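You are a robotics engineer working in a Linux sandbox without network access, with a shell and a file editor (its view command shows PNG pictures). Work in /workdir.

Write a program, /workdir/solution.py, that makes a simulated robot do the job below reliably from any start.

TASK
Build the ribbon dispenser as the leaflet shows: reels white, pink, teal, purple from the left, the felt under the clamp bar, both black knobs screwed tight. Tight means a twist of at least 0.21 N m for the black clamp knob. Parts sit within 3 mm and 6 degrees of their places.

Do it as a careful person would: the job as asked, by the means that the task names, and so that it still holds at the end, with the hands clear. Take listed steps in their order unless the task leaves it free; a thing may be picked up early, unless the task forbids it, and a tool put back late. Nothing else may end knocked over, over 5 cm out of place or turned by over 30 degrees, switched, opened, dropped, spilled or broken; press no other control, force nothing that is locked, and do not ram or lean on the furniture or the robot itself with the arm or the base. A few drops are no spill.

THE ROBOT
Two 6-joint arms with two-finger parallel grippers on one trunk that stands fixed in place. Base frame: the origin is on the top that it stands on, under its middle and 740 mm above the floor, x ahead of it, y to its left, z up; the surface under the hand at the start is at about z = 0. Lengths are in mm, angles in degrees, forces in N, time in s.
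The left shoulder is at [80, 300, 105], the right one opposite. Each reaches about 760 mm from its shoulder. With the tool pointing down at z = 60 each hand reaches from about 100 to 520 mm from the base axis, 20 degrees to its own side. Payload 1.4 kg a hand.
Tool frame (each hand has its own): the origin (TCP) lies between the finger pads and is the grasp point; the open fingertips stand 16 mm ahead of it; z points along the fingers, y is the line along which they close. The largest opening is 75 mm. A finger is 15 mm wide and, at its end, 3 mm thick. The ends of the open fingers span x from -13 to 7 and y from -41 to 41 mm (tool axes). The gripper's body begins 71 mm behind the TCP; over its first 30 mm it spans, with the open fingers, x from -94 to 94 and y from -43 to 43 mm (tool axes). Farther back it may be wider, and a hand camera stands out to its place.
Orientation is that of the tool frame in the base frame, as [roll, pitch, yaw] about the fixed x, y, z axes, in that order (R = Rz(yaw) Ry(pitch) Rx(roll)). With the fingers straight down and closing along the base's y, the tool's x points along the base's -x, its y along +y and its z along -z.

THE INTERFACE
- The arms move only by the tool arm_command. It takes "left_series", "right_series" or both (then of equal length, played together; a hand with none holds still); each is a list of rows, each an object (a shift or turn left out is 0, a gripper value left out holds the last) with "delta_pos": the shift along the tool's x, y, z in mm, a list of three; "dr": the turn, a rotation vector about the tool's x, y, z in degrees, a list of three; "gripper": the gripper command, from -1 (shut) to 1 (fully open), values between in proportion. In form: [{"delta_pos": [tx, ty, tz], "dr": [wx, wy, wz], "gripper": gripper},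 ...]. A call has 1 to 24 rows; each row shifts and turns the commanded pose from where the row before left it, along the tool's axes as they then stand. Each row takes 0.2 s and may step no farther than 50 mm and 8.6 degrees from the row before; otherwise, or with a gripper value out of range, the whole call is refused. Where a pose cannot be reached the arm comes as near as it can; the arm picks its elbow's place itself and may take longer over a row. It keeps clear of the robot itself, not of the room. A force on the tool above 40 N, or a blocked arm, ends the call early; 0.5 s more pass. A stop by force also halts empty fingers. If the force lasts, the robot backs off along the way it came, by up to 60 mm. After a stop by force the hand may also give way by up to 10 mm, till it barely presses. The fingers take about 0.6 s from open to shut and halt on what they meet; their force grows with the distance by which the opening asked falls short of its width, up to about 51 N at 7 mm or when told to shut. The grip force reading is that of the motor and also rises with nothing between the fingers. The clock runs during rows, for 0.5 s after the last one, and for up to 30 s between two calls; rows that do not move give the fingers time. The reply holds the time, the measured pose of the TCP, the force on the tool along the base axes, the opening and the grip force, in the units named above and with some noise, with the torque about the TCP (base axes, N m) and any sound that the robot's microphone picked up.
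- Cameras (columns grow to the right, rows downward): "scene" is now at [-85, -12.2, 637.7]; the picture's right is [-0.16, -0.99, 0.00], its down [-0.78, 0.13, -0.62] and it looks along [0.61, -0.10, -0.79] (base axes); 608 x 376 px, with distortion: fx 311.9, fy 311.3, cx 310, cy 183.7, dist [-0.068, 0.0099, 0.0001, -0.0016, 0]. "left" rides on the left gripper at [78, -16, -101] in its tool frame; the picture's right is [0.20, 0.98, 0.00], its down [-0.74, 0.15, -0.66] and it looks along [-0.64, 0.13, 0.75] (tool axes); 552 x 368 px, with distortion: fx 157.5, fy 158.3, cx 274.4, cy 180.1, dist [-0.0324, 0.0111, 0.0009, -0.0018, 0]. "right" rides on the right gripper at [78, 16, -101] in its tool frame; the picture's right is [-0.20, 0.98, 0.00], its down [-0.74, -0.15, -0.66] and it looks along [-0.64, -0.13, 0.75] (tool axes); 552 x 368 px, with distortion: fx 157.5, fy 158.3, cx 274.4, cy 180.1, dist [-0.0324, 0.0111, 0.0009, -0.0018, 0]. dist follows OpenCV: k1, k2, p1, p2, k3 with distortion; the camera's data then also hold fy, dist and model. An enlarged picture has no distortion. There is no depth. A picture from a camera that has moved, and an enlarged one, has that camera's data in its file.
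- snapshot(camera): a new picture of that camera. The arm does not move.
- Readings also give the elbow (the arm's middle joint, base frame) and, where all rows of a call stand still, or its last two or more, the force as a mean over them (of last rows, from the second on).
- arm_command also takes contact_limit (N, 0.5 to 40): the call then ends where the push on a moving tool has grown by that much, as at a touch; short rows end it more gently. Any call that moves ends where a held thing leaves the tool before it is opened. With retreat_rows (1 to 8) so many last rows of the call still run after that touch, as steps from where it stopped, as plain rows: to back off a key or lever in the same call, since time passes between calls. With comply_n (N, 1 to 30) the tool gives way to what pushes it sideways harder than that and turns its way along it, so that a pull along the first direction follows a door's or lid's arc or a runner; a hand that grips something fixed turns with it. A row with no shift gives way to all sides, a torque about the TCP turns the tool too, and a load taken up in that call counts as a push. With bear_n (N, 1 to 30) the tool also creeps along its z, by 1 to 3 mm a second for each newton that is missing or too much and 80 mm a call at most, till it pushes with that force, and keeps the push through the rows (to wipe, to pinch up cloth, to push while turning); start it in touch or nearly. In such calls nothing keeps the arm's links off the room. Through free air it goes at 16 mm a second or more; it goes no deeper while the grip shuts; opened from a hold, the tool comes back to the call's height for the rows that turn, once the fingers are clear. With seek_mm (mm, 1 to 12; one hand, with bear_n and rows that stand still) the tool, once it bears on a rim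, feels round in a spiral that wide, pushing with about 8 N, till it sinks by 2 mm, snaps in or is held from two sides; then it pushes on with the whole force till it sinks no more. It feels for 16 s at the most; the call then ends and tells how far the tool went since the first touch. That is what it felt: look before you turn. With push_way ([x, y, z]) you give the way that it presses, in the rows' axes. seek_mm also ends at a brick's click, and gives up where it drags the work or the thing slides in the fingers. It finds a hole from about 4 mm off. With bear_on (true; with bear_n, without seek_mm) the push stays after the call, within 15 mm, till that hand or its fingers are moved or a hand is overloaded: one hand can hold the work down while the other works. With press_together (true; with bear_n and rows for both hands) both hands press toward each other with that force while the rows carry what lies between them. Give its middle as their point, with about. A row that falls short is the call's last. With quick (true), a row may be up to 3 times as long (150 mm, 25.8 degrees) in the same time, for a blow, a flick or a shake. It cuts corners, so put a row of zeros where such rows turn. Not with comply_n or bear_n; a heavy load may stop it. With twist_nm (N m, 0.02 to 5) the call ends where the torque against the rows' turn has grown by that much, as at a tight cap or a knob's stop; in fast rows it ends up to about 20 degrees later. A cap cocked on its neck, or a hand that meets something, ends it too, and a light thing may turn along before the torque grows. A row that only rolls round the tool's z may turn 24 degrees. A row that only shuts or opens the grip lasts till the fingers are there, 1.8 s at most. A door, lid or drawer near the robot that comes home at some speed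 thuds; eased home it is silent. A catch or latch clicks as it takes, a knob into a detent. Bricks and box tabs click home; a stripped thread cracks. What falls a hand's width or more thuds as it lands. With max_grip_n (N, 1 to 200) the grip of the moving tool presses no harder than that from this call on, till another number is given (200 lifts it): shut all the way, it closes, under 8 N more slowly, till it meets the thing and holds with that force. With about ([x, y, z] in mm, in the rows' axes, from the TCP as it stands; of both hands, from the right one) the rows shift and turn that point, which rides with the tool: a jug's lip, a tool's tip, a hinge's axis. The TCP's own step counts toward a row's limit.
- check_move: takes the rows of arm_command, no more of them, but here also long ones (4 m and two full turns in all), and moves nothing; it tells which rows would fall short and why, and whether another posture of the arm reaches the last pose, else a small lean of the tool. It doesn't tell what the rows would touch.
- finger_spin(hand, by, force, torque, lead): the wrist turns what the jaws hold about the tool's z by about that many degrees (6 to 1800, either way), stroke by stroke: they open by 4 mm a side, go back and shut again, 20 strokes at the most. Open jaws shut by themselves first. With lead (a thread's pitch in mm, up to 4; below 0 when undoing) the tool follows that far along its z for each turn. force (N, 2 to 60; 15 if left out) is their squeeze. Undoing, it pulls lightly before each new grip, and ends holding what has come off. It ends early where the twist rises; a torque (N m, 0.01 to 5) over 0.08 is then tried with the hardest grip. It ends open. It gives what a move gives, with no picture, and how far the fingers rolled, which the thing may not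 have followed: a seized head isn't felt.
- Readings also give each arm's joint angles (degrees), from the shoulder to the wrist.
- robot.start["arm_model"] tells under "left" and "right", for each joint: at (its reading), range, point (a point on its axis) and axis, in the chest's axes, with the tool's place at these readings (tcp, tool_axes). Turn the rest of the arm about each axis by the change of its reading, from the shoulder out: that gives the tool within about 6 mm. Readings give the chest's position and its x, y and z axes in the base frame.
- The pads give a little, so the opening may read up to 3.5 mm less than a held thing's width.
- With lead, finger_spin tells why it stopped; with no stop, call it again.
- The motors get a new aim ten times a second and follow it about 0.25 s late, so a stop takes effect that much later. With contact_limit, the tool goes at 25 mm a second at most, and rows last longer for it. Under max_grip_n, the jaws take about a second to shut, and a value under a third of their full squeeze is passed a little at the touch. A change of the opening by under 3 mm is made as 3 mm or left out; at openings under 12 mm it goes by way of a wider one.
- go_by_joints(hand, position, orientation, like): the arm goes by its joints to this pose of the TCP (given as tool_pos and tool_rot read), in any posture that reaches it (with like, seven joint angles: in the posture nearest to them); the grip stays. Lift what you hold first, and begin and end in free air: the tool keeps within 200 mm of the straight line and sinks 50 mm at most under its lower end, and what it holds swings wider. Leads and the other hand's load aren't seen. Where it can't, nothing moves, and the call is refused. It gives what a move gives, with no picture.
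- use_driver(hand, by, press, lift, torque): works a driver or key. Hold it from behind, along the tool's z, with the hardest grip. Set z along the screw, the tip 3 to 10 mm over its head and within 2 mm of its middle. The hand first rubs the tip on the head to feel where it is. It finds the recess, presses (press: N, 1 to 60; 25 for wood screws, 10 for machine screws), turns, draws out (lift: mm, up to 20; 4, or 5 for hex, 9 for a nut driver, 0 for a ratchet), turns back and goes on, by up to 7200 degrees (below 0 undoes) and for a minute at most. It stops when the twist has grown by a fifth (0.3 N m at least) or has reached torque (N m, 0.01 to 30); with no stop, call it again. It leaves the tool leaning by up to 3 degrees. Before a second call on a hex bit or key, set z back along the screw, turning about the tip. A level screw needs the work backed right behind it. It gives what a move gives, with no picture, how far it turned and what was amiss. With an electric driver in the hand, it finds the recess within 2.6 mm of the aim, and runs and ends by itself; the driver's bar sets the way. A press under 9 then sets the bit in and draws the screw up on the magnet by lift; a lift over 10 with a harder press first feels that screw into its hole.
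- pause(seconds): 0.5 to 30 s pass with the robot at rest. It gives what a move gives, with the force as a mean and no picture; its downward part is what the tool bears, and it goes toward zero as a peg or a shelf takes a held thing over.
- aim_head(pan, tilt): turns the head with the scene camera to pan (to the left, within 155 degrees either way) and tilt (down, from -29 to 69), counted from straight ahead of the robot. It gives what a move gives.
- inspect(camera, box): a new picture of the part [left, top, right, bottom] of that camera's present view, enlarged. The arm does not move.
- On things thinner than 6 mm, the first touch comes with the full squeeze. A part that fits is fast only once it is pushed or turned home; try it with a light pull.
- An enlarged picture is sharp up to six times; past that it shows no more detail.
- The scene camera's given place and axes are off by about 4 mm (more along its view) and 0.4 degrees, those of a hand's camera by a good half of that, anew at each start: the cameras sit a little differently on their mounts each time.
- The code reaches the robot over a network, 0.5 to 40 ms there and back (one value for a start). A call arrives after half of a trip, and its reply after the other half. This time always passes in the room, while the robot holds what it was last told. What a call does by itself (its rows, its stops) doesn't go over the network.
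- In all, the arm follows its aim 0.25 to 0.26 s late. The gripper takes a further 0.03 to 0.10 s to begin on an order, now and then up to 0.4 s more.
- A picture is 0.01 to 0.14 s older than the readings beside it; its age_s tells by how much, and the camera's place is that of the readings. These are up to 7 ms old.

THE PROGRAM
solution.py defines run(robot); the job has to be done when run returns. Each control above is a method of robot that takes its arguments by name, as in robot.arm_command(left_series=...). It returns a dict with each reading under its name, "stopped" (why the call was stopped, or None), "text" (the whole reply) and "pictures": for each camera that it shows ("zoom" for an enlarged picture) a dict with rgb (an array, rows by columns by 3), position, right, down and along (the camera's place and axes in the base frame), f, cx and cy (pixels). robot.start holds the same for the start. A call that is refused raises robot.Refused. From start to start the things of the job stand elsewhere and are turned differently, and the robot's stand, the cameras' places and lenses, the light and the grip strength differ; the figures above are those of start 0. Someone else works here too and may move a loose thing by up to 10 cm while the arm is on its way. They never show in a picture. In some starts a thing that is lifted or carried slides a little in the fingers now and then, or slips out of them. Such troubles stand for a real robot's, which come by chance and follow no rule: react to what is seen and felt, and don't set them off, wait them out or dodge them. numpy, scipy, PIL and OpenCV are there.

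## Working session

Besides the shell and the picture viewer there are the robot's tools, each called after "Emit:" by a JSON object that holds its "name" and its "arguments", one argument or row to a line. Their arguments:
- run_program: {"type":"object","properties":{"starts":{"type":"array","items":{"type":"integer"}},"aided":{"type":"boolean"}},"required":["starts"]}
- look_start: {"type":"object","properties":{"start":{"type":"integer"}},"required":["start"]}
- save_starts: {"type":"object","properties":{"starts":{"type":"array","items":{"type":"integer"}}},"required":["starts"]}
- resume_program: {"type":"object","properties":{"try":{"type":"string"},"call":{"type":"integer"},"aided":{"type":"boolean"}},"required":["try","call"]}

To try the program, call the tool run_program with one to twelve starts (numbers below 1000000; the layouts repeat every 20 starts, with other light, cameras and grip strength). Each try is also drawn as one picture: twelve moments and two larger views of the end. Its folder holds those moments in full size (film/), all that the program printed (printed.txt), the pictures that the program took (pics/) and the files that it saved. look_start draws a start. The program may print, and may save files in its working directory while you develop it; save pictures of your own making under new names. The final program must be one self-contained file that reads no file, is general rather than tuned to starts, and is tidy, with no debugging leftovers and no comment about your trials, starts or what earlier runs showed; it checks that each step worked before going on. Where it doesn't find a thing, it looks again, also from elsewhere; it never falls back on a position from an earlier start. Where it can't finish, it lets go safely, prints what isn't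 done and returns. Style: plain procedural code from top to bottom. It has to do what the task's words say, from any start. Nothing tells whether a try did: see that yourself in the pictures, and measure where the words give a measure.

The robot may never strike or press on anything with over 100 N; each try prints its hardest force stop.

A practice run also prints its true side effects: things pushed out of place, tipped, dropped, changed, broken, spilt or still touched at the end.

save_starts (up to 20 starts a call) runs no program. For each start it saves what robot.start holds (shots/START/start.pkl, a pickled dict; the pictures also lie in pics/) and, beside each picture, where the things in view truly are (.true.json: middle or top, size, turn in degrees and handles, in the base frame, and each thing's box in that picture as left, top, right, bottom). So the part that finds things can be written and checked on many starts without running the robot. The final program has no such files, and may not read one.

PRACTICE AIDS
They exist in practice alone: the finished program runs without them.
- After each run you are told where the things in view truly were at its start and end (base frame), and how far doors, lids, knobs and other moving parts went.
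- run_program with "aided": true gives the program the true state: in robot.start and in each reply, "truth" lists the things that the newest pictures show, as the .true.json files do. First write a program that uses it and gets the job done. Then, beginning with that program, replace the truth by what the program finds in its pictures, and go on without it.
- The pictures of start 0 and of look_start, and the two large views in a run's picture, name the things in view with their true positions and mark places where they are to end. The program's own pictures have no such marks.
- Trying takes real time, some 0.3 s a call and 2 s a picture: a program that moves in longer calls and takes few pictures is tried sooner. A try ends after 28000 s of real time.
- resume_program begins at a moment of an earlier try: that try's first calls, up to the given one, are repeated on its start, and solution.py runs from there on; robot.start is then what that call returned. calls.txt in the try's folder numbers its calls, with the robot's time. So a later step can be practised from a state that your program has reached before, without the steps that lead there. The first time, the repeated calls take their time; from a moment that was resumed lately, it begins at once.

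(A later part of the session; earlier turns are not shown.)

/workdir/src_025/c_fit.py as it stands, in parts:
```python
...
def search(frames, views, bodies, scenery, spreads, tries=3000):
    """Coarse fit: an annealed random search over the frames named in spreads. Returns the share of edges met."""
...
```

```bash
cd /workdir; cat > ms.py <<'EOF'
import sys,re,glob,numpy as np
# compact trace of the insertions: h = hover (aside), D = dip (height), L = lower (height)
kinds=sys.argv[2].split(',')
for d in sorted(glob.glob('runs/'+sys.argv[1]+'*')):
    name=''; out=[]
    for l in open(d+'/log.txt'):
        w=l.split()
        if len(w)<2: continue
        if w[1]=='PLAN':
            name=w[2]
            if name in kinds or (name in('white','pink','teal','purple') and 'reel' in kinds): out.append('|'+name[:2]+':'); on=True
            else: on=False
        if w[1]=='MISS' and on:
            v=np.array(re.search(r'\[(.*?)\]',l).group(1).split(),float)
            out.append({'hover':'h','dip':f' D{float(w[-3]):.1f}({v[0]:.1f},{v[1]:.1f}) ' if float(w[-3])>=3 or len(sys.argv)>3 else ' D ','lower':f"{float(w[-3]):.0f}{'*' if int(w[-1]) else ''} "}[w[-2]])
    print(d[-7:],''.join(out)[:900])
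EOF
python3 ms.py 026 felt,bar; echo; python3 ms.py 026 upright
```

```text
start20 |fe:hh D 17 14 13 13* 10* 4 |ba:hhhhhh D 11 8 5 4 
start27 |fe:hh D3.9(-0.3,-0.3) hhhh D3.4(0.7,-1.0) hhhhh D3.6(-0.1,-0.6) h D3.7(0.5,0.4) h D 16 11 11 11* 11 11* 11* 11* hh D3.2(0.5,-0.6) h D 16 11 6 5 1 |ba:hhhh D 11 6 2 
start41 |fe:hh D 16 10 5 4 3* |ba:hh D 13 10 8 8 6* 1 
start42 |fe:hhhh D3.1(-0.4,-0.3) hh D4.0(0.7,-0.3) hhh D 18 15 13 13 13* 11* 6 5 6* 7* 8* hhhh D5.2(0.4,-0.6) hhhh D 15 14 10* 5 6 7* 6* 6* hhhh D 15 13 14 11* 8 5 5 7* 6* 7* hh D 15 13 11* 9 9 7* 6* 7* hhhhhh D5.1(0.1,0.1) 
start43 |fe:hh D 15 9 5 5 7* 8* 7* hh D4.0(-0.4,-0.9) h D 15 12 12 12* 10* 6 4 4* 5* |ba:hh D 10 4 
start46 |fe:hhh D3.2(0.1,-0.6) hh D 16 14 13 10* 4 |ba:hhhh D 12 7 5 5 3* 
start49 |fe:hh D 13 12 12 12* 12 12* 12 12* 12 12* 12 12* hhhhh D 13 12 12 12* 12* 4* |ba:|ba:hh D 11 7 7 5* 6 5* 5* 2* 
start50 |fe:hh D 13 5 1 |ba:hhhhh D 8 2 
start53 |fe:hhh D 18 13 12 12* 12* 12* hh D3.9(-0.1,-0.7) h D 14 11 11 11 12* 3* |ba:hhh D 10 6 3 
start55 |fe:hh D 19 15 12 12 12* 12* 12* hh D 15 12 12 7* 3 |ba:hh D 11 7 6 3* 

start20 |up:hhhhhh D -0 |up:hhhhhh D5.0(-1.0,0.2) hhhhhh D 0 |up:hhh D 0 |up:hhhhhh D -0 |up:hh D 1 
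start27 |up:hh D4.5(0.3,1.1) hhhh D4.6(-0.6,-0.2) hhhh D4.6(0.3,-0.9) hhhh D 1 -0 |up:hhh D -0 |up:hh D 1 |up:hh D 0 |up:hhhh D 3 -0 
start41 |up:hh D7.8(-0.6,-2.1) hhhh D4.0(0.3,-0.4) hhh D4.1(-0.2,-0.0) hhhhhh D -0 |up:hhh D 0 |up:hhhhhh D -0 |up:h D 1 |up:hhhh D 5 1 
start42 
start43 |up:h D -0 |up:hh D -0 |up:hh D3.4(0.2,-0.3) hh D 2 -0 |up:hh D -0 |up:hhh D 0 
start46 |up:hhhh D4.4(-0.6,0.3) hhhhhh D4.2(-2.1,0.3) hhhhhh D4.7(-1.2,-2.7) hhhhhh D -0 |up:hhhhhh D5.1(-2.2,2.0) hhhhhh D4.9(-1.8,1.6) hhhhhh D 0 |up:hhhh D -0 |up:hhhhh D3.0(0.6,0.1) 4 0 |up:hhhhhh D 0 
start49 |up:hh D 2 -0 |up:hhhhhh D3.4(0.2,-0.3) hhh D5.1(-1.5,-2.2) hhhhhh D 0 |up:hhh D -0 |up:h D 0 |up:hh D -0 
start50 |up:hh D 0 |up:h D -0 |up:hh D4.3(-0.9,0.0) hhhh D3.2(0.5,0.0) hh D3.4(0.2,0.1) hhh D -0 |up:hhhh D -0 |up:hhhhhh D -0 
start53 |up:hhhhhh D4.2(0.1,-0.6) hh D4.1(-0.2,-0.3) h D3.7(0.7,-0.0) hhh D3.6(0.6,-0.5) h D4.1(-0.7,-0.4) hhhhh D3.1(0.8,0.1) hh D5.6(-0.6,0.6) hh D4.4(-0.8,-0.1) hhhhhh D3.3(0.6,-0.1) hh D 2 -0 |up:hh D -0 |up:hhh D -0 |up:hhhhh D 3 -0 |up:hh D 1 
start55 |up:hh D4.2(0.1,-0.9) hhhhh D4.5(-0.3,-0.1) h D -0 |up:hhhh D 3 -0 |up:hhh D 1 |up:hhh D5.2(1.0,-0.5) hh D 4 0 |up:hhh D 2 -1 
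```

```bash
cd /workdir; awk '$1>470 && $1<530' runs/026_start20/log.txt | grep -vE "shot|guess|SPOT|send" | cut -c1-150 | head -60; awk '$1>272 && $1<331' runs/026_start42/log.txt | grep -E "send left|felt|shot" | cut -c1-190 | head -50
```

```text
 473.8 roll 180 [0.04, 0.05, 0.1] [3.5, 1.1, 2.1] 26.6 
 474.7 grip right 42 -> 41.6 0.1 F [2.2, 1.1, 0.8] 
 477.6 roll -179 [-0.01, 0.02, -0.03] [2.6, 1.2, 1.2] 41.6 
 477.6 fit {'base': 0.97, 'felt': 0.95, 'bar': 0.98, 'knob 1': 0.85, 'knob 2': 0.0} right: [ 0.48  0.14 -0.03  0.15 -0.08 -0.03] +-[0.31 0.19 0.43 0.1
 477.6 FINAL knob 1 [ 0.48 -0.62  1.29 -1.03  0.18 -0.  ] 0.85
 480.6 grip right 0 -> 26.6 28.7 F [-0.2, -1.5, -0.7] 
 484.6 roll 180 [-0.19, 0.25, 0.31] [6.8, 1.9, 3.3] 26.6 
 485.5 grip right 42 -> 41.4 0.2 F [0.7, 0.4, 1.0] 
 488.4 roll -179 [-0.02, -0.04, -0.12] [-0.9, -1.2, -1.0] 41.4 
 488.4 fit {'base': 0.97, 'felt': 0.94, 'bar': 0.97, 'knob 1': 0.82, 'knob 2': 0.0} right: [ 0.08 -0.14  0.14  0.    0.02 -0.12] +-[0.3  0.18 0.43 0.1
 488.4 FINAL knob 1 [ 0.49 -0.76  0.84 -0.88  0.19  0.  ] 0.82
 490.3 grip right 0 -> 26.6 51.6 F [1.3, 1.0, 0.3] 
 491.2 roll 180 [0.01, -0.23, -0.04] [1.2, 1.8, 1.4] 25.4 stopped in row 3 (right hand): the torque grew by the amount
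 491.9 roll 3 [0.14, -0.2, 0.36] [-1.3, -2.9, -0.3] 25.4 
 492.7 roll 3 [0.01, 0.47, 0.37] [-0.3, -2.5, 0.0] 25.4 
 493.4 roll 3 [0.05, 0.33, 0.45] [-0.9, -2.7, -0.4] 25.4 
 494.1 roll 3 [-0.14, 0.34, 0.53] [-0.5, -2.3, 0.2] 25.4 
 494.8 roll 3 [0.0, -0.02, 0.66] [-2.0, -2.2, -0.4] 25.4 
 495.5 roll 3 [-0.1, 0.1, 0.67] [-1.0, -0.7, -0.3] 25.4 
 496.4 grip right 42 -> 42.6 0.0 F [-2.1, -1.1, -1.3] 
 497.7 fit {'base': 0.95, 'felt': 0.68, 'bar': 0.98, 'knob 1': 0.95, 'knob 2': 0.0} right: [-1.65  0.26 -0.4  -0.02 -0.03 -0.62] +-[0.26 0.2  0.47 0.1
 497.7 FINAL knob 1 [ 0.53 -0.69  1.07 -0.74  0.09  0.  ] 0.95
 497.7 MISHAP knob 1 is jammed above the bar
 497.7 CHECKPOINT mishap128
 499.8 travel right z 128 150 clear 30.0 room 6.9
 506.2 STROKES knob 1 (np.float64(167.86383645967575), 'right', 127.5, 180)
 506.2 travel right z 149 88 clear 21.8 room 9.8
 515.4 fit {'base': 1.0, 'rack': 0.23, 'tray': 1.0, 'felt': 0.33, 'bar': 0.91, 'knob 1': 0.78, 'knob 2': 0.0, 'upright 1': 0.85, 'upright 2': 0.78, 'u
 517.1 fit {'base': 0.97, 'felt': 0.84, 'bar': 0.99, 'knob 1': 0.88, 'knob 2': 0.0} right: [ 0.31 -0.01 -0.4  -0.06 -0.01 -0.08] +-[0.34 0.22 0.46 0.2
 517.1 FINAL knob 1 [ 0.53 -0.73  0.97 -0.67  0.02  0.  ] 0.88
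 519.4 grip right 0 -> 26.4 51.3 F [-1.6, -2.1, 0.7] 
 520.5 roll 180 [-0.46, 0.35, -0.3] [0.6, 3.2, 0.9] 24.8 stopped in row 3 (right hand): the torque grew by the amount
 521.2 roll 3 [-0.01, -0.02, 0.13] [0.1, -0.8, 0.4] 24.8 
 521.9 roll 3 [-0.09, 0.13, 0.44] [-1.9, -3.4, -0.8] 24.8 
 522.6 roll 3 [-0.06, 0.16, 0.66] [-0.9, -1.7, -0.3] 25.0 
 523.4 roll 3 [-0.17, -0.03, 0.81] [-2.2, -1.1, -1.1] 25.0 
 524.3 grip right 42 -> 41.9 0.0 F [-1.0, -0.5, -1.7] 
 525.6 fit {'base': 0.95, 'felt': 0.73, 'bar': 1.0, 'knob 1': 0.97, 'knob 2': 0.0} right: [-1.1  -0.59 -0.37  0.01 -0.04 -0.28] +-[0.25 0.2  0.47 0.19
 525.6 FINAL knob 1 [ 0.56 -0.51  0.83 -0.56 -0.04  0.  ] 0.97
 525.6 TIGHT knob 1 0.81
 525.6 CHECKPOINT knob1
 525.6 PLAN upright 4 -0.6 left tilt 40 pick [ -0.13 -39.99  -0.42]
 525.6 travel right z 87 150 clear 20.2 room 10.0
 272.9 send left 8 at [209.75 -43.68  66.75] lag [-0.75 -3.26 -0.24 -0.26 -0.24 -0.27] F [-4.3, 6.5, -2.6] w 21.6  ["left joints allow a turn about the tool's z of: [90.0, -150.0]"]
 272.9 MISHAP felt does not go in
 272.9    shot 175
 272.9    shot 176
 272.9    shot 177
 274.7 send left 6 at [211.72 -42.48 114.46] lag [-1.79 -1.61 -1.15  0.03  0.05 -0.03] F [-2.6, 4.3, -2.3] w 21.6  ["left joints allow a turn about the tool's z of: [90.0, -150.0]"]
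 281.2 send left 23 at [137.12 490.12 148.07] lag [-2.05  0.07  1.25  0.13 -0.04 -0.15] F [-0.2, 0.2, 0.2] w 0.0 stopped in row 23 (left hand): the held thing left the tool; the commanded po
 281.2    shot 178
 281.2    shot 179
 281.2    shot 180
 282.2    guess felt 0.36 0.06 0.03 [154.63 502.61 131.29   6.34  10.99 124.34]
 282.2    guess felt 0.49 0.6 0.35 [ 95.15 445.89  -0.02  -0.01   0.02  76.5 ]
 282.2    guess felt 0.42 0.49 0.24 [ 71.89 450.65  -0.    -0.01  -0.01  75.23]
 282.2    guess felt 0.39 0.51 0.23 [ 79.43 450.78  -0.01  -0.     0.01  77.86]
 282.2    guess felt 0.26 0.51 0.05 [192.65 426.51   0.    -0.    -0.01 134.71]
 282.2    guess felt 0.44 0.61 0.31 [ 88.48 447.48  -0.01  -0.01   0.02  76.5 ]
 282.2    guess felt 0.4 0.51 0.23 [ 76.26 449.43   0.01  -0.01  -0.    75.18]
 282.2    guess felt 0.28 0.52 0.06 [193.2  426.94  -0.     0.    -0.   134.86]
 282.2    guess felt 0.0 0.0 0.0 [ 88.   460.     0.     0.     0.   151.88]
 282.2 SPOT felt 0.35 [ 95.15 445.89  -0.02  -0.01   0.02  76.5 ]
 282.2    shot 181
 292.4 fit {'base': 0.0, 'rack': 0.98, 'tray': 0.0, 'felt': 0.72, 'bar': 0.97, 'knob 1': 0.0, 'knob 2': 0.0, 'upright 1': 0.85, 'upright 2': 0.85, 'upright 3': 0.83, 'upright 4': 0.83, 'upri
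 292.4    shot 182
 292.4    guess felt 0.02 0.82 0.0 [155.55 503.01 131.3    6.34  11.01 124.46]
 292.4    guess felt 0.67 0.66 0.34 [132.19 435.79  -0.03  -0.04   0.07  76.99]
 292.4    guess felt 0.28 0.63 0.13 [122.17 429.12   0.05   0.01   0.02  82.14]
 292.4    guess felt 0.16 0.67 0.08 [204.68 417.46   0.05  -0.02  -0.    72.79]
 292.4    guess felt 0.46 0.48 0.2 [241.51 409.02   0.15  -0.06  -0.    75.81]
 292.4    guess felt 0.86 0.63 0.42 [123.31 437.78  -0.01  -0.03   0.08  77.09]
 292.4    guess felt 0.19 0.64 0.09 [212.64 412.27  -0.    -0.01   0.01  70.45]
 292.4    guess felt 0.23 0.64 0.1 [122.86 425.97  -0.06  -0.     0.01  87.48]
 292.4    guess felt 0.48 0.48 0.21 [241.59 409.17   0.13  -0.07  -0.    75.9 ]
 292.4 SPOT felt 0.42 [123.31 437.78  -0.01  -0.03   0.08  77.09]
 292.4    shot 183
 305.5 send left 15 at [331.1  301.45 172.64] lag [-1.05 -1.46 -1.4   0.21 -0.11  0.11] F [2.8, 0.1, 1.8] w 75.0  ["left joints allow a turn about the tool's z of: [130.0, -120.0]"]
 305.5 fit {'base': 0.01, 'rack': 0.53, 'tray': 0.0, 'felt': 0.0, 'bar': 0.0, 'knob 1': 0.0, 'knob 2': 0.0, 'upright 1': 0.09, 'upright 2': 0.93, 'upright 3': 0.9, 'upright 4': 0.88, 'uprigh
 305.5    shot 184
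 305.5    guess felt 0.0 1.0 0.0 [155.55 503.01 131.3    6.34  11.01 124.46]
 305.5    guess felt 0.16 1.0 0.02 [231.2  466.48  -0.01  -0.     0.01 177.31]
 305.5    guess felt 0.15 1.0 0.03 [237.72 465.38  -0.01   0.    -0.01 139.88]
 305.5    guess felt 0.41 1.0 0.07 [240.94 468.78   0.03   0.01  -0.    11.49]
 305.5    guess felt 0.09 1.0 0.01 [227.86 467.03   0.     0.     0.    19.52]
 305.5    guess felt 0.12 0.95 0.02 [232.62 455.96   0.     0.     0.    20.09]
 305.5    guess felt 0.15 1.0 0.04 [235.82 466.7   -0.02  -0.     0.02 179.8 ]
 305.5    guess felt 0.42 1.0 0.07 [240.93 468.9    0.01   0.01  -0.    11.49]
 305.5    guess felt 0.15 1.0 0.03 [236.62 463.88   0.     0.    -0.01 139.96]
 305.5 SPOT felt 0.07 [240.94 468.78   0.03   0.01  -0.    11.49]
 305.5    shot 185
 311.8 send left 15 at [372.2   22.82 162.32] lag [-1.54 -2.73 -0.66  0.01 -0.25 -0.28] F [-2.9, 2.7, -0.9] w 75.0  ["left joints allow a turn about the tool's z of: [130.0, -110.0]"]
 311.8 fit {'base': 0.77, 'rack': 0.03, 'tray': 0.28, 'felt': 0.0, 'bar': 0.0, 'knob 1': 0.36, 'knob 2': 0.0, 'upright 1': 0.36, 'upright 2': 0.0, 'upright 3': 0.26, 'upright 4': 0.0, 'uprig
```

```bash
cd /workdir; for s in 20 41 55; do awk '/PLAN teal/{on=1} /FINAL teal/{on=0} on' runs/026_start$s/log.txt | grep -E "MISS|send" | sed 's/send right//; s/ F .*//' | tail -17 | head -16 | cut -c1-110; echo; done
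```

```text
 833.8  8 at [341.74 -91.83 149.7 ] lag [ 0.79  0.96  1.07  0.22 -0.65 -1.15]
 833.8 MISS [ 0.57 -0.63  2.43  0.07  0.25 -0.41] 0.6 hover 0
 835.7  3 at [341.42 -88.99 139.87] lag [ 0.2  -0.43  1.69  0.38 -0.49 -0.9 ]
 836.4  1 at [340.2  -88.98 140.41] lag [ 0.81 -1.73  1.89  0.27 -0.4  -1.23]
 837.1  1 at [340.69 -90.96 139.82] lag [ 0.94 -1.04  2.66  0.5  -0.25 -1.05]
 838.0  2 at [341.21 -95.34 140.97] lag [ 0.48 -0.87  1.82  0.29 -0.25 -1.22]
 839.1  3 at [339.33 -96.48 131.05] lag [ 1.9   0.28  2.13  0.26 -0.61 -1.32]
 839.1 MISS [-1.4  -1.41 -0.37  0.11  0.33  0.11] -0.3 dip 0
 841.2  5 at [339.54 -82.63 122.17] lag [ 2.42 -0.53  1.13 -0.04 -0.   -1.4 ]
 841.2 MISS [-0.03  0.   24.1   0.11 -0.67  0.6 ] 24.2 lower 0
 843.0  3 at [340.   -82.42 115.59] lag [ 1.63  0.19 -1.24 -0.06 -0.18 -1.34]
 843.0 MISS [-1.19  1.22 17.68  0.21 -0.54  0.24] 17.8 lower 0
 844.5  2 at [339.99 -81.59 110.44] lag [ 1.63 -0.63 -2.56 -0.09  0.19 -1.34]
 844.5 MISS [ 0.13  1.41 12.11  0.54 -0.71  0.24] 12.2 lower 0
 846.1  2 at [340.7  -81.56 105.52] lag [ 0.9  -0.66 -2.25 -0.32  0.27 -1.39]
 846.1 MISS [ 0.68  1.3   7.45  0.52 -0.84  0.15] 7.6 lower 0

 820.6 MISS [-1.35 -0.38 -3.01 -0.03  0.47 -0.79] 1.0 hover 0
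 823.4  8 at [335.73 -85.9  145.97] lag [-0.29 -1.37  0.17  0.45 -0.21 -1.46]
 823.4 MISS [ 0.51 -0.79 -0.6  -0.11  0.36  0.04] 0.7 hover 0
 825.0  2 at [334.92 -85.78 138.86] lag [-0.27 -0.96  0.66  0.45 -0.13 -1.26]
 825.9  2 at [334.59 -88.95 139.22] lag [ 0.09 -2.28  0.42  0.64  0.03 -1.38]
 826.6  1 at [335.62 -90.78 139.11] lag [-0.63 -1.72  0.22  0.61  0.   -1.4 ]
 827.8  3 at [333.22 -91.1  129.24] lag [ 1.02 -1.03  1.13  0.55 -0.15 -1.4 ]
 827.8 MISS [-1.41 -0.93 -1.19  0.14  0.13  0.05] -1.2 dip 0
 829.7  4 at [334.56 -79.87 121.51] lag [ 0.4  -0.99  0.76  0.02 -0.07 -1.59]
 829.7 MISS [ 0.47 -1.7  24.66  0.15 -0.44  0.54] 24.7 lower 0
 831.5  3 at [334.15 -79.21 115.35] lag [ 0.44 -0.63 -2.27  0.12  0.14 -1.69]
 831.5 MISS [-0.35 -0.66 17.96  0.18 -0.3   0.16] 18.0 lower 0
 833.0  2 at [334.59 -78.77 109.89] lag [ 0.   -1.01 -3.49  0.11  0.31 -1.51]
 833.0 MISS [-0.46  0.29 12.5   0.46 -0.66  0.21] 12.6 lower 0
 834.5  2 at [334.58 -77.74 104.64] lag [-0.02 -2.02 -3.14 -0.01  0.46 -1.67]
 834.5 MISS [ 0.06  0.67  7.88  0.59 -0.74  0.21] 8.0 lower 0

 801.8  7 at [332.98 -84.75 147.84] lag [ 1.23  0.65 -0.3  -0.01 -0.32 -0.71]
 801.8 MISS [ 0.77 -0.77  1.24  0.21 -0.47  0.14] 0.6 hover 0
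 803.5  3 at [332.25 -83.84 142.  ] lag [ 1.48  0.26 -2.57 -0.17 -0.14 -0.61]
 804.3  1 at [332.06 -84.65 138.88] lag [ 1.94  0.65 -1.72 -0.26 -0.17 -0.47]
 805.2  2 at [332.98 -87.88 136.75] lag [ 1.51 -0.74  0.74  0.1  -0.35 -0.33]
 805.9  1 at [333.19 -89.2  139.19] lag [ 0.84 -0.81  0.83  0.32 -0.2  -0.27]
 807.0  3 at [332.38 -90.11 131.57] lag [ 0.98  0.04 -0.31  0.51 -0.35 -0.21]
 807.0 MISS [-0.67  0.13  1.1  -0.17  0.13  0.1 ] 1.1 dip 0
 809.0  4 at [331.64 -76.59 121.68] lag [ 1.84  0.55  0.61  0.06 -0.04 -0.99]
 809.0 MISS [-0.13  0.35 24.11  0.21 -0.33 -0.06] 24.2 lower 0
 810.7  3 at [332.73 -77.32 114.04] lag [ 1.01  0.69 -1.85  0.05 -0.19 -0.43]
 810.7 MISS [-0.39  0.29 16.66 -0.07  0.01 -0.2 ] 16.7 lower 0
 812.2  2 at [331.61 -75.51 107.5 ] lag [ 2.12 -1.1  -2.7  -0.03 -0.32 -0.65]
 812.2 MISS [-0.03  0.61 10.02 -0.01 -0.   -0.23] 10.0 lower 0
 813.6  1 at [332.79 -76.71 104.56] lag [ 0.96  0.1  -3.42 -0.   -0.22 -0.48]
 813.6 MISS [ 0.26  0.81  7.06  0.06 -0.15 -0.27] 7.1 lower 0
```

```bash
cd /workdir && ls && wc -l src/*.py && cat src/0_head.py src/1_dbg.py src/a_geom.py src/b_parts.py
```

```text
__pycache__
an1.py
cal2.py
cal3.py
cal4.py
cal5.py
cal6.py
cal_base.pkl
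cal_base.py
cal_mount.pkl
cal_rack.pkl
calib.py
dev.py
ed.py
exp.py
exp_stroke.py
fin.py
fin2.py
lib.py
mont.py
ms.py
pics
runs
shots
show.sh
sl.py
solution.py
src
src_025
st.py
start0
t1.py
t2.py
t3.py
tc.py
tf.py
tk.py
tk2.py
tr.py
    9 src/0_head.py
   19 src/1_dbg.py
  145 src/a_geom.py
  106 src/b_parts.py
  181 src/c_fit.py
  153 src/d_arm.py
  110 src/e_look.py
  141 src/f_route.py
  280 src/g_handle.py
   78 src/h_screw.py
  206 src/i_find.py
   97 src/j_main.py
 1525 total
"""Builds the ribbon dispenser."""
import cv2
import numpy as np
from scipy.spatial import ConvexHull
from scipy.spatial.transform import Rotation

SPACING = 1.5


import os, pickle, time  # DBG
np.set_printoptions(precision=2, suppress=True, linewidth=250)  # DBG
def log(job, *a):  # DBG
    with open('log.txt', 'a') as f: print(f"{job['reply']['t']:6.1f}", *a, file=f)  # DBG
def shot(job, view, bodies, others):  # DBG
    n = job['nshot'] = job.get('nshot', 0) + 1  # DBG
    im = (255 * (view['rgb'][:, :, ::-1] / 255.) ** 0.75).astype(np.uint8)  # DBG
    for b in bodies:  # DBG
        px, nr, w, _ = visible_edges(job['frames'], view, b, others)  # DBG
        if not len(px): continue  # DBG
        m, c = match_edges(view, px, nr, 2)  # DBG
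        for p, mm, cc in zip(px, m, c): cv2.circle(im, tuple(int(v) for v in np.round(p * 16)), 10, (0, 255, 0) if abs(mm) < 1.3 and cc > 0.15 else (0, 0, 255), -1, cv2.LINE_AA, 4)  # DBG
    os.makedirs('o', exist_ok=True); cv2.imwrite(f'o/{n:03d}.jpg', im)  # DBG
    pickle.dump(dict(view={k: v for k, v in view.items() if k not in ('smooth', 'distances', 'rgb')}, png=cv2.imencode('.png', view['rgb'])[1], frames=job['frames'], holder=job['holder'], arms=job['arms']), open(f'o/{n:03d}.pkl', 'wb'))  # DBG
    log(job, '   shot', n)  # DBG
def checkpoint(job, name):  # DBG
    pickle.dump({k: v for k, v in job.items() if k not in ('robot', 'reply')}, open(f'cp_{name}.pkl', 'wb')); log(job, 'CHECKPOINT', name)  # DBG
def restore(robot, path):  # DBG
    job = pickle.load(open('/workdir/runs/' + path, 'rb')); job['robot'] = robot; job['nshot'] = 0; take_reading(job, robot.start); return job  # DBG
# ---------------------------------------------------------------- poses

def pose(position=(0, 0, 0), x=0.0, y=0.0, z=0.0):
    """A 4x4 pose: turned about the fixed x, y and z axes (degrees), then shifted."""
    T = np.eye(4)
    T[:3, :3] = Rotation.from_euler("xyz", [x, y, z], degrees=True).as_matrix()
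    T[:3, 3] = position
    return T


def inv(T):
    return np.linalg.inv(T)


def carry(T, points):
    return np.asarray(points, float) @ T[:3, :3].T + T[:3, 3]


def moved(T, shift):
    """T shifted along the axes that it is given in."""
    return pose(shift) @ T


def nudged(T, step):
    """T shifted and turned in its own axes by [mm, mm, mm, degrees, degrees, degrees]."""
    D = np.eye(4)
    D[:3, :3] = cv2.Rodrigues(np.radians(np.asarray(step[3:], float)))[0]
    D[:3, 3] = step[:3]
    return T @ D


def step_between(A, B):
    """The step that nudges A to B."""
    D = inv(A) @ B
    return np.r_[D[:3, 3], Rotation.from_matrix(D[:3, :3]).as_rotvec(degrees=True)]


def heading(T):
    return np.degrees(np.arctan2(T[1, 0], T[0, 0]))


def lean(T):
    return np.degrees(np.arccos(np.clip(T[2, 2], -1, 1)))


def unit(v):
    v = np.asarray(v, float)
    return v / (np.linalg.norm(v, axis=-1, keepdims=True) + 1e-12)


# ---------------------------------------------------------------- shapes
# A shape lists edge samples, round sides (whose outline depends on the viewer) and convex solids (which hide
# what lies behind them). An edge sample is a row: point, tangent, the normals of its two faces, weight.

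def edge(a, b, face1, face2, weight=1.0, margin=0.7):
    a, b = np.asarray(a, float), np.asarray(b, float)
    length = np.linalg.norm(b - a)
    count = max(2, int(length / SPACING))
    along = np.linspace(margin, length - margin, count)[:, None]
    rest = np.r_[unit(b - a), unit(face1), unit(face2), weight]
    return np.c_[a + along * unit(b - a), np.tile(rest, (count, 1))]


def ring(centre, radius, face, hole=False, weight=1.0):
    """A circular edge of a flat face with the normal `face`."""
    face = unit(face)
    u = unit(np.cross(face, np.roll(face, 1)))
    count = max(20, int(2 * np.pi * radius / SPACING))
    angle = np.arange(count)[:, None] * 2 * np.pi / count
    out = np.cos(angle) * u + np.sin(angle) * np.cross(face, u)
    faces = np.tile(face, (count, 1))
    return np.c_[centre + radius * out, np.cross(face, out), faces, faces if hole else out, np.full(count, weight)]


def solid(points):
    """The bounding planes and corners of the convex hull of points."""
    points = np.asarray(points, float)
    planes = ConvexHull(points).equations
    return planes[np.unique(planes.round(4), axis=0, return_index=True)[1]], points


def prism(outline, low, high, axis):
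    """The two copies of a flat outline at low and high along axis."""
    outline = np.asarray(outline, float)
    return [np.insert(outline, axis, level, axis=1) for level in (low, high)]


def prism_edges(outline, low, high, axis, weights=(1.0, 1.0), ribs=()):
    """The edges of a prism: both outlines and the ribs at the listed corners. The outline runs anticlockwise."""
    outline = np.asarray(outline, float)
    run = np.roll(outline, -1, axis=0) - outline
    sides = np.insert(np.c_[run[:, 1], -run[:, 0]], axis, 0, axis=1)
    ends = prism(outline, low, high, axis)
    rows = [edge(ends[0][i], ends[1][i], sides[i - 1], sides[i]) for i in ribs]
    for corners, sign, weight in zip(ends, (-1, 1), weights):
        for i in range(len(outline) if weight else 0):
            rows.append(edge(corners[i - 1], corners[i], sign * np.eye(3)[axis], sides[i - 1], weight))
    return rows


def rectangle(half_x, half_y, x=0.0, y=0.0):
    return np.array([(-half_x, -half_y), (half_x, -half_y), (half_x, half_y), (-half_x, half_y)]) + (x, y)


def circle(radius, x=0.0, y=0.0, count=20):
    angle = np.arange(count) * 2 * np.pi / count
    return np.c_[x + radius * np.cos(angle), y + radius * np.sin(angle)]


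def shape(edges=(), solids=(), rounds=()):
    return {"edges": np.vstack([np.zeros((0, 13)), *edges]), "rounds": list(rounds),
            "solids": [solid(np.vstack(points)) for points in solids]}


def outline_samples(form, eye):
    """The edge samples of a shape that face a viewer at eye (in the shape's axes)."""
    rows = [form["edges"]]
    for start, end, radius, weight in form["rounds"]:
        axis = unit(np.subtract(end, start))
        toward = eye - start - axis * np.dot(eye - start, axis)
        distance = np.linalg.norm(toward)
        if distance > 1.5 * radius:
            toward, cosine = toward / distance, radius / distance
            for sign in (-1, 1):
                out = cosine * toward + sign * np.sqrt(1 - cosine ** 2) * np.cross(axis, toward)
                rows.append(edge(start + radius * out, end + radius * out, toward, -toward, weight, 0.3))
    rows = np.vstack(rows)
    sight = unit(eye - rows[:, :3])
    facing = np.c_[np.sum(sight * rows[:, 6:9], axis=1), np.sum(sight * rows[:, 9:12], axis=1)]
    rows = rows.copy()
    crease = (facing.min(axis=1) > 0) & (np.sum(rows[:, 6:9] * rows[:, 9:12], axis=1) < 0.99)
    rows[crease, 12] *= 0.4
    return rows[facing.max(axis=1) > 0.03]


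def hidden_by(planes, eye, points, grown):
    """Which sight lines from eye to points pass through a convex solid, grown by so many mm."""
    start = planes[:, :3] @ eye + planes[:, 3] - grown
    slope = (points - eye) @ planes[:, :3].T
    crossing = -start / np.where(np.abs(slope) < 1e-9, 1e-9, slope)
    enter = np.where(slope < 0, crossing, 0).max(axis=1)
    leave = np.where(slope >= 0, crossing, 1).min(axis=1)
    return np.maximum(enter, 0) < np.minimum(leave, 1)


# ---------------------------------------------------------------- the parts (mm)
# Every part's x points away from the robot and its y to the left, as the part sits in the finished dispenser.

UP = np.array([0.0, 0.0, 1.0])
BASE_TOP, SLOT_X, SLOT_PITCH = 24.0, 29.8, 43.4
STUD_X, STUD_Y, STUD_TOP = -54.2, 104.0, 50.0
THICKNESS = {"felt": 5.0, "bar": 8.0}
CLAMP_TOP = BASE_TOP + THICKNESS["felt"] + THICKNESS["bar"]
TAB, UPRIGHT_TOP, AXLE_HEIGHT = 12.0, 78.0, 59.0
KNOB_HEIGHT, REEL_RADIUS = 13.0, 26.0
BOARD_TOP, BATTEN_TOP = 8.0, 16.0
BOARDS = ("base", "rack", "tray")
REEL_ORDER = ("white", "pink", "teal", "purple")
PARTS = ("felt", "bar", "knob 1", "knob 2", *(f"upright {k}" for k in range(1, 6)), *REEL_ORDER)


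def base_shape():
    outline = rectangle(77.15, 124.65)
    edges, rounds = prism_edges(outline, 0, BASE_TOP, 2, (0, 0.4)), []
    for k in range(-2, 3):
        rim = prism(rectangle(30.3, 6.3, SLOT_X, k * SLOT_PITCH), 0, BASE_TOP, 2)[1]
        edges += [edge(rim[i - 1], rim[i], UP, UP) for i in range(4)]
    for side in (-1, 1):
        tip = np.array([STUD_X, side * STUD_Y, STUD_TOP])
        edges.append(ring(tip, 2.0, UP, hole=True, weight=0.5))
        rounds.append((tip - 12 * UP, tip - 2 * UP, 3.0, 2.0))
    return shape(edges, [prism(outline, 0, BASE_TOP, 2)], rounds)


def strip_shape(thickness):
    outline = rectangle(11, 118)
    edges = prism_edges(outline, 0, thickness, 2, (0.7, 1), range(4))
    edges += [ring((0, side * STUD_Y, thickness), 3.7, UP, hole=True, weight=2) for side in (-1, 1)]
    return shape(edges, [prism(outline, 0, thickness, 2)])


def upright_shape():
    half = [(29.75, 0), (29.75, 12.45), (39.7, 12.45), (39.7, 44.7), (21.85, UPRIGHT_TOP), (9, UPRIGHT_TOP), (4.1, 70), (4.1, 55.5)]
    mirrored = [(-x, z) for x, z in half[::-1]]
    pieces = [half[:2] + mirrored[-2:], half[2:4] + [(33.9, 55.5), (-33.9, 55.5)] + mirrored[-4:-2], half[3:], mirrored[:5]]
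    return shape(prism_edges(half + mirrored, -5.84, 5.84, 1, ribs=range(16)), [prism(p, -5.84, 5.84, 1) for p in pieces])


def reel_shape():
    axis = np.array([0.0, 1.0, 0.0])
    edges, rounds = [], [(-10 * axis, 10 * axis, 23.4, 1.0)]
    solids = [prism(circle(23.4), -13.5, 13.5, 1)]
    for out in (axis, -axis):
        edges += [ring(15.1 * out, REEL_RADIUS, out), ring(13.5 * out, REEL_RADIUS, -out, weight=0.7)]
        rounds.append((15.5 * out, 20 * out, 3.4, 1.0))
        solids.append(prism(circle(REEL_RADIUS, count=32), 13.5 * out[1], 15.1 * out[1], 1))
    return shape(edges, solids, rounds)


def knob_shape():
    top = KNOB_HEIGHT * UP
    edges = [ring(top, 13.6, UP), ring(0 * UP, 13.6, -UP, weight=0.6), ring(top, 3.27, UP, hole=True, weight=2)]
    return shape(edges, [prism(circle(13.6), 0, KNOB_HEIGHT, 2)], [(0 * UP, top, 13.6, 1.0)])


def rack_shape():
    """The board on which the strips lie, on battens, and the uprights stand, in a slotted block."""
    board, block = rectangle(115, 134.7), rectangle(45, 110, 55)
    edges = prism_edges(board, 0, BOARD_TOP, 2, (0, 0.5))
    edges[2][:, 12] *= 0.2
    return shape(edges, [prism(board, 0, BOARD_TOP, 2), prism(block, 0, 16, 2)])


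def tray_shape():
    board = rectangle(100, 125)
    return shape(prism_edges(board, 0, BOARD_TOP, 2, (0, 0.5)), [prism(board, 0, BOARD_TOP, 2)])


def finger_shape(side):
    """A finger, with y counted from its pad."""
    flip, near = np.array([1, side, 1.0]), (1, 0, 0)
    lines = [((5.7, 3.45, 13), (5.75, 7.7, -11)), ((5.95, 9.2, -15.5), (5.8, 24, -50.5)), ((-10.5, 0.25, 10.9), (-32, 1.05, -13.4))]
    edges = [edge(flip * start, flip * end, near, near) for start, end in lines]
    levels = [(16, -7, 0.2, 3), (-13, -37, 1.2, 7.5), (-53, -85, 2.5, 25), (-72, -92, 3, 25)]
    slices = [flip * [(x, y, z) for x in (far, 5.7) for y in (inner, outer)] for z, far, inner, outer in levels]
    return shape(edges, [slices[:2], slices[1:]])


def camera_shape(side):
    """The hand's camera on its stalk."""
    stalk = [prism(rectangle(7, 7, 90, -18 * side), -130, -120, 2)[0], prism(rectangle(7, 7, -12), -165, -145, 2)[0]]
    return shape(solids=[prism(rectangle(17, 15, 87, -18 * side), -128, -98, 2), stalk])


SHAPES = {"base": base_shape(), "felt": strip_shape(THICKNESS["felt"]), "bar": strip_shape(THICKNESS["bar"]),
          "upright": upright_shape(), "reel": reel_shape(), "knob": knob_shape(), "rack": rack_shape(),
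          "tray": tray_shape()}
STUDS_AND_BACKDROP = shape(solids=[*(prism(circle(3, STUD_X, y, 4), 0, STUD_TOP, 2) for y in (-STUD_Y, STUD_Y)),
                                   prism([(155, 0), (500, 0), (500, 270), (350, 270)], -220, 220, 1),
                                   prism(rectangle(150, 600, 330), 0, 75, 2)])
SIDE = {"left": 1, "right": -1}
FINGERS = {side: finger_shape(side) for side in (-1, 1)}
PALM = shape(solids=[prism(rectangle(51, 45, -44), -101, -66, 2), prism(circle(36, -44, count=12), -250, -100, 2)])
SHOULDER_X, SHOULDER_Y = 60.0, 300.0
FEET = shape(solids=[prism(circle(60, count=8), 0, 60, 2),
                     *(prism(rectangle(37, 101, SHOULDER_X, y), 0, 5, 2) for y in (-SHOULDER_Y, SHOULDER_Y))])
SHOULDERS = shape(solids=[prism(circle(38, SHOULDER_X, y, 12), 0, 30, 2) + prism(circle(62, SHOULDER_X, y, 12), 75, 140, 2)
                          for y in (-SHOULDER_Y, SHOULDER_Y)])
CAMERAS = {hand: camera_shape(side) for hand, side in SIDE.items()}
```

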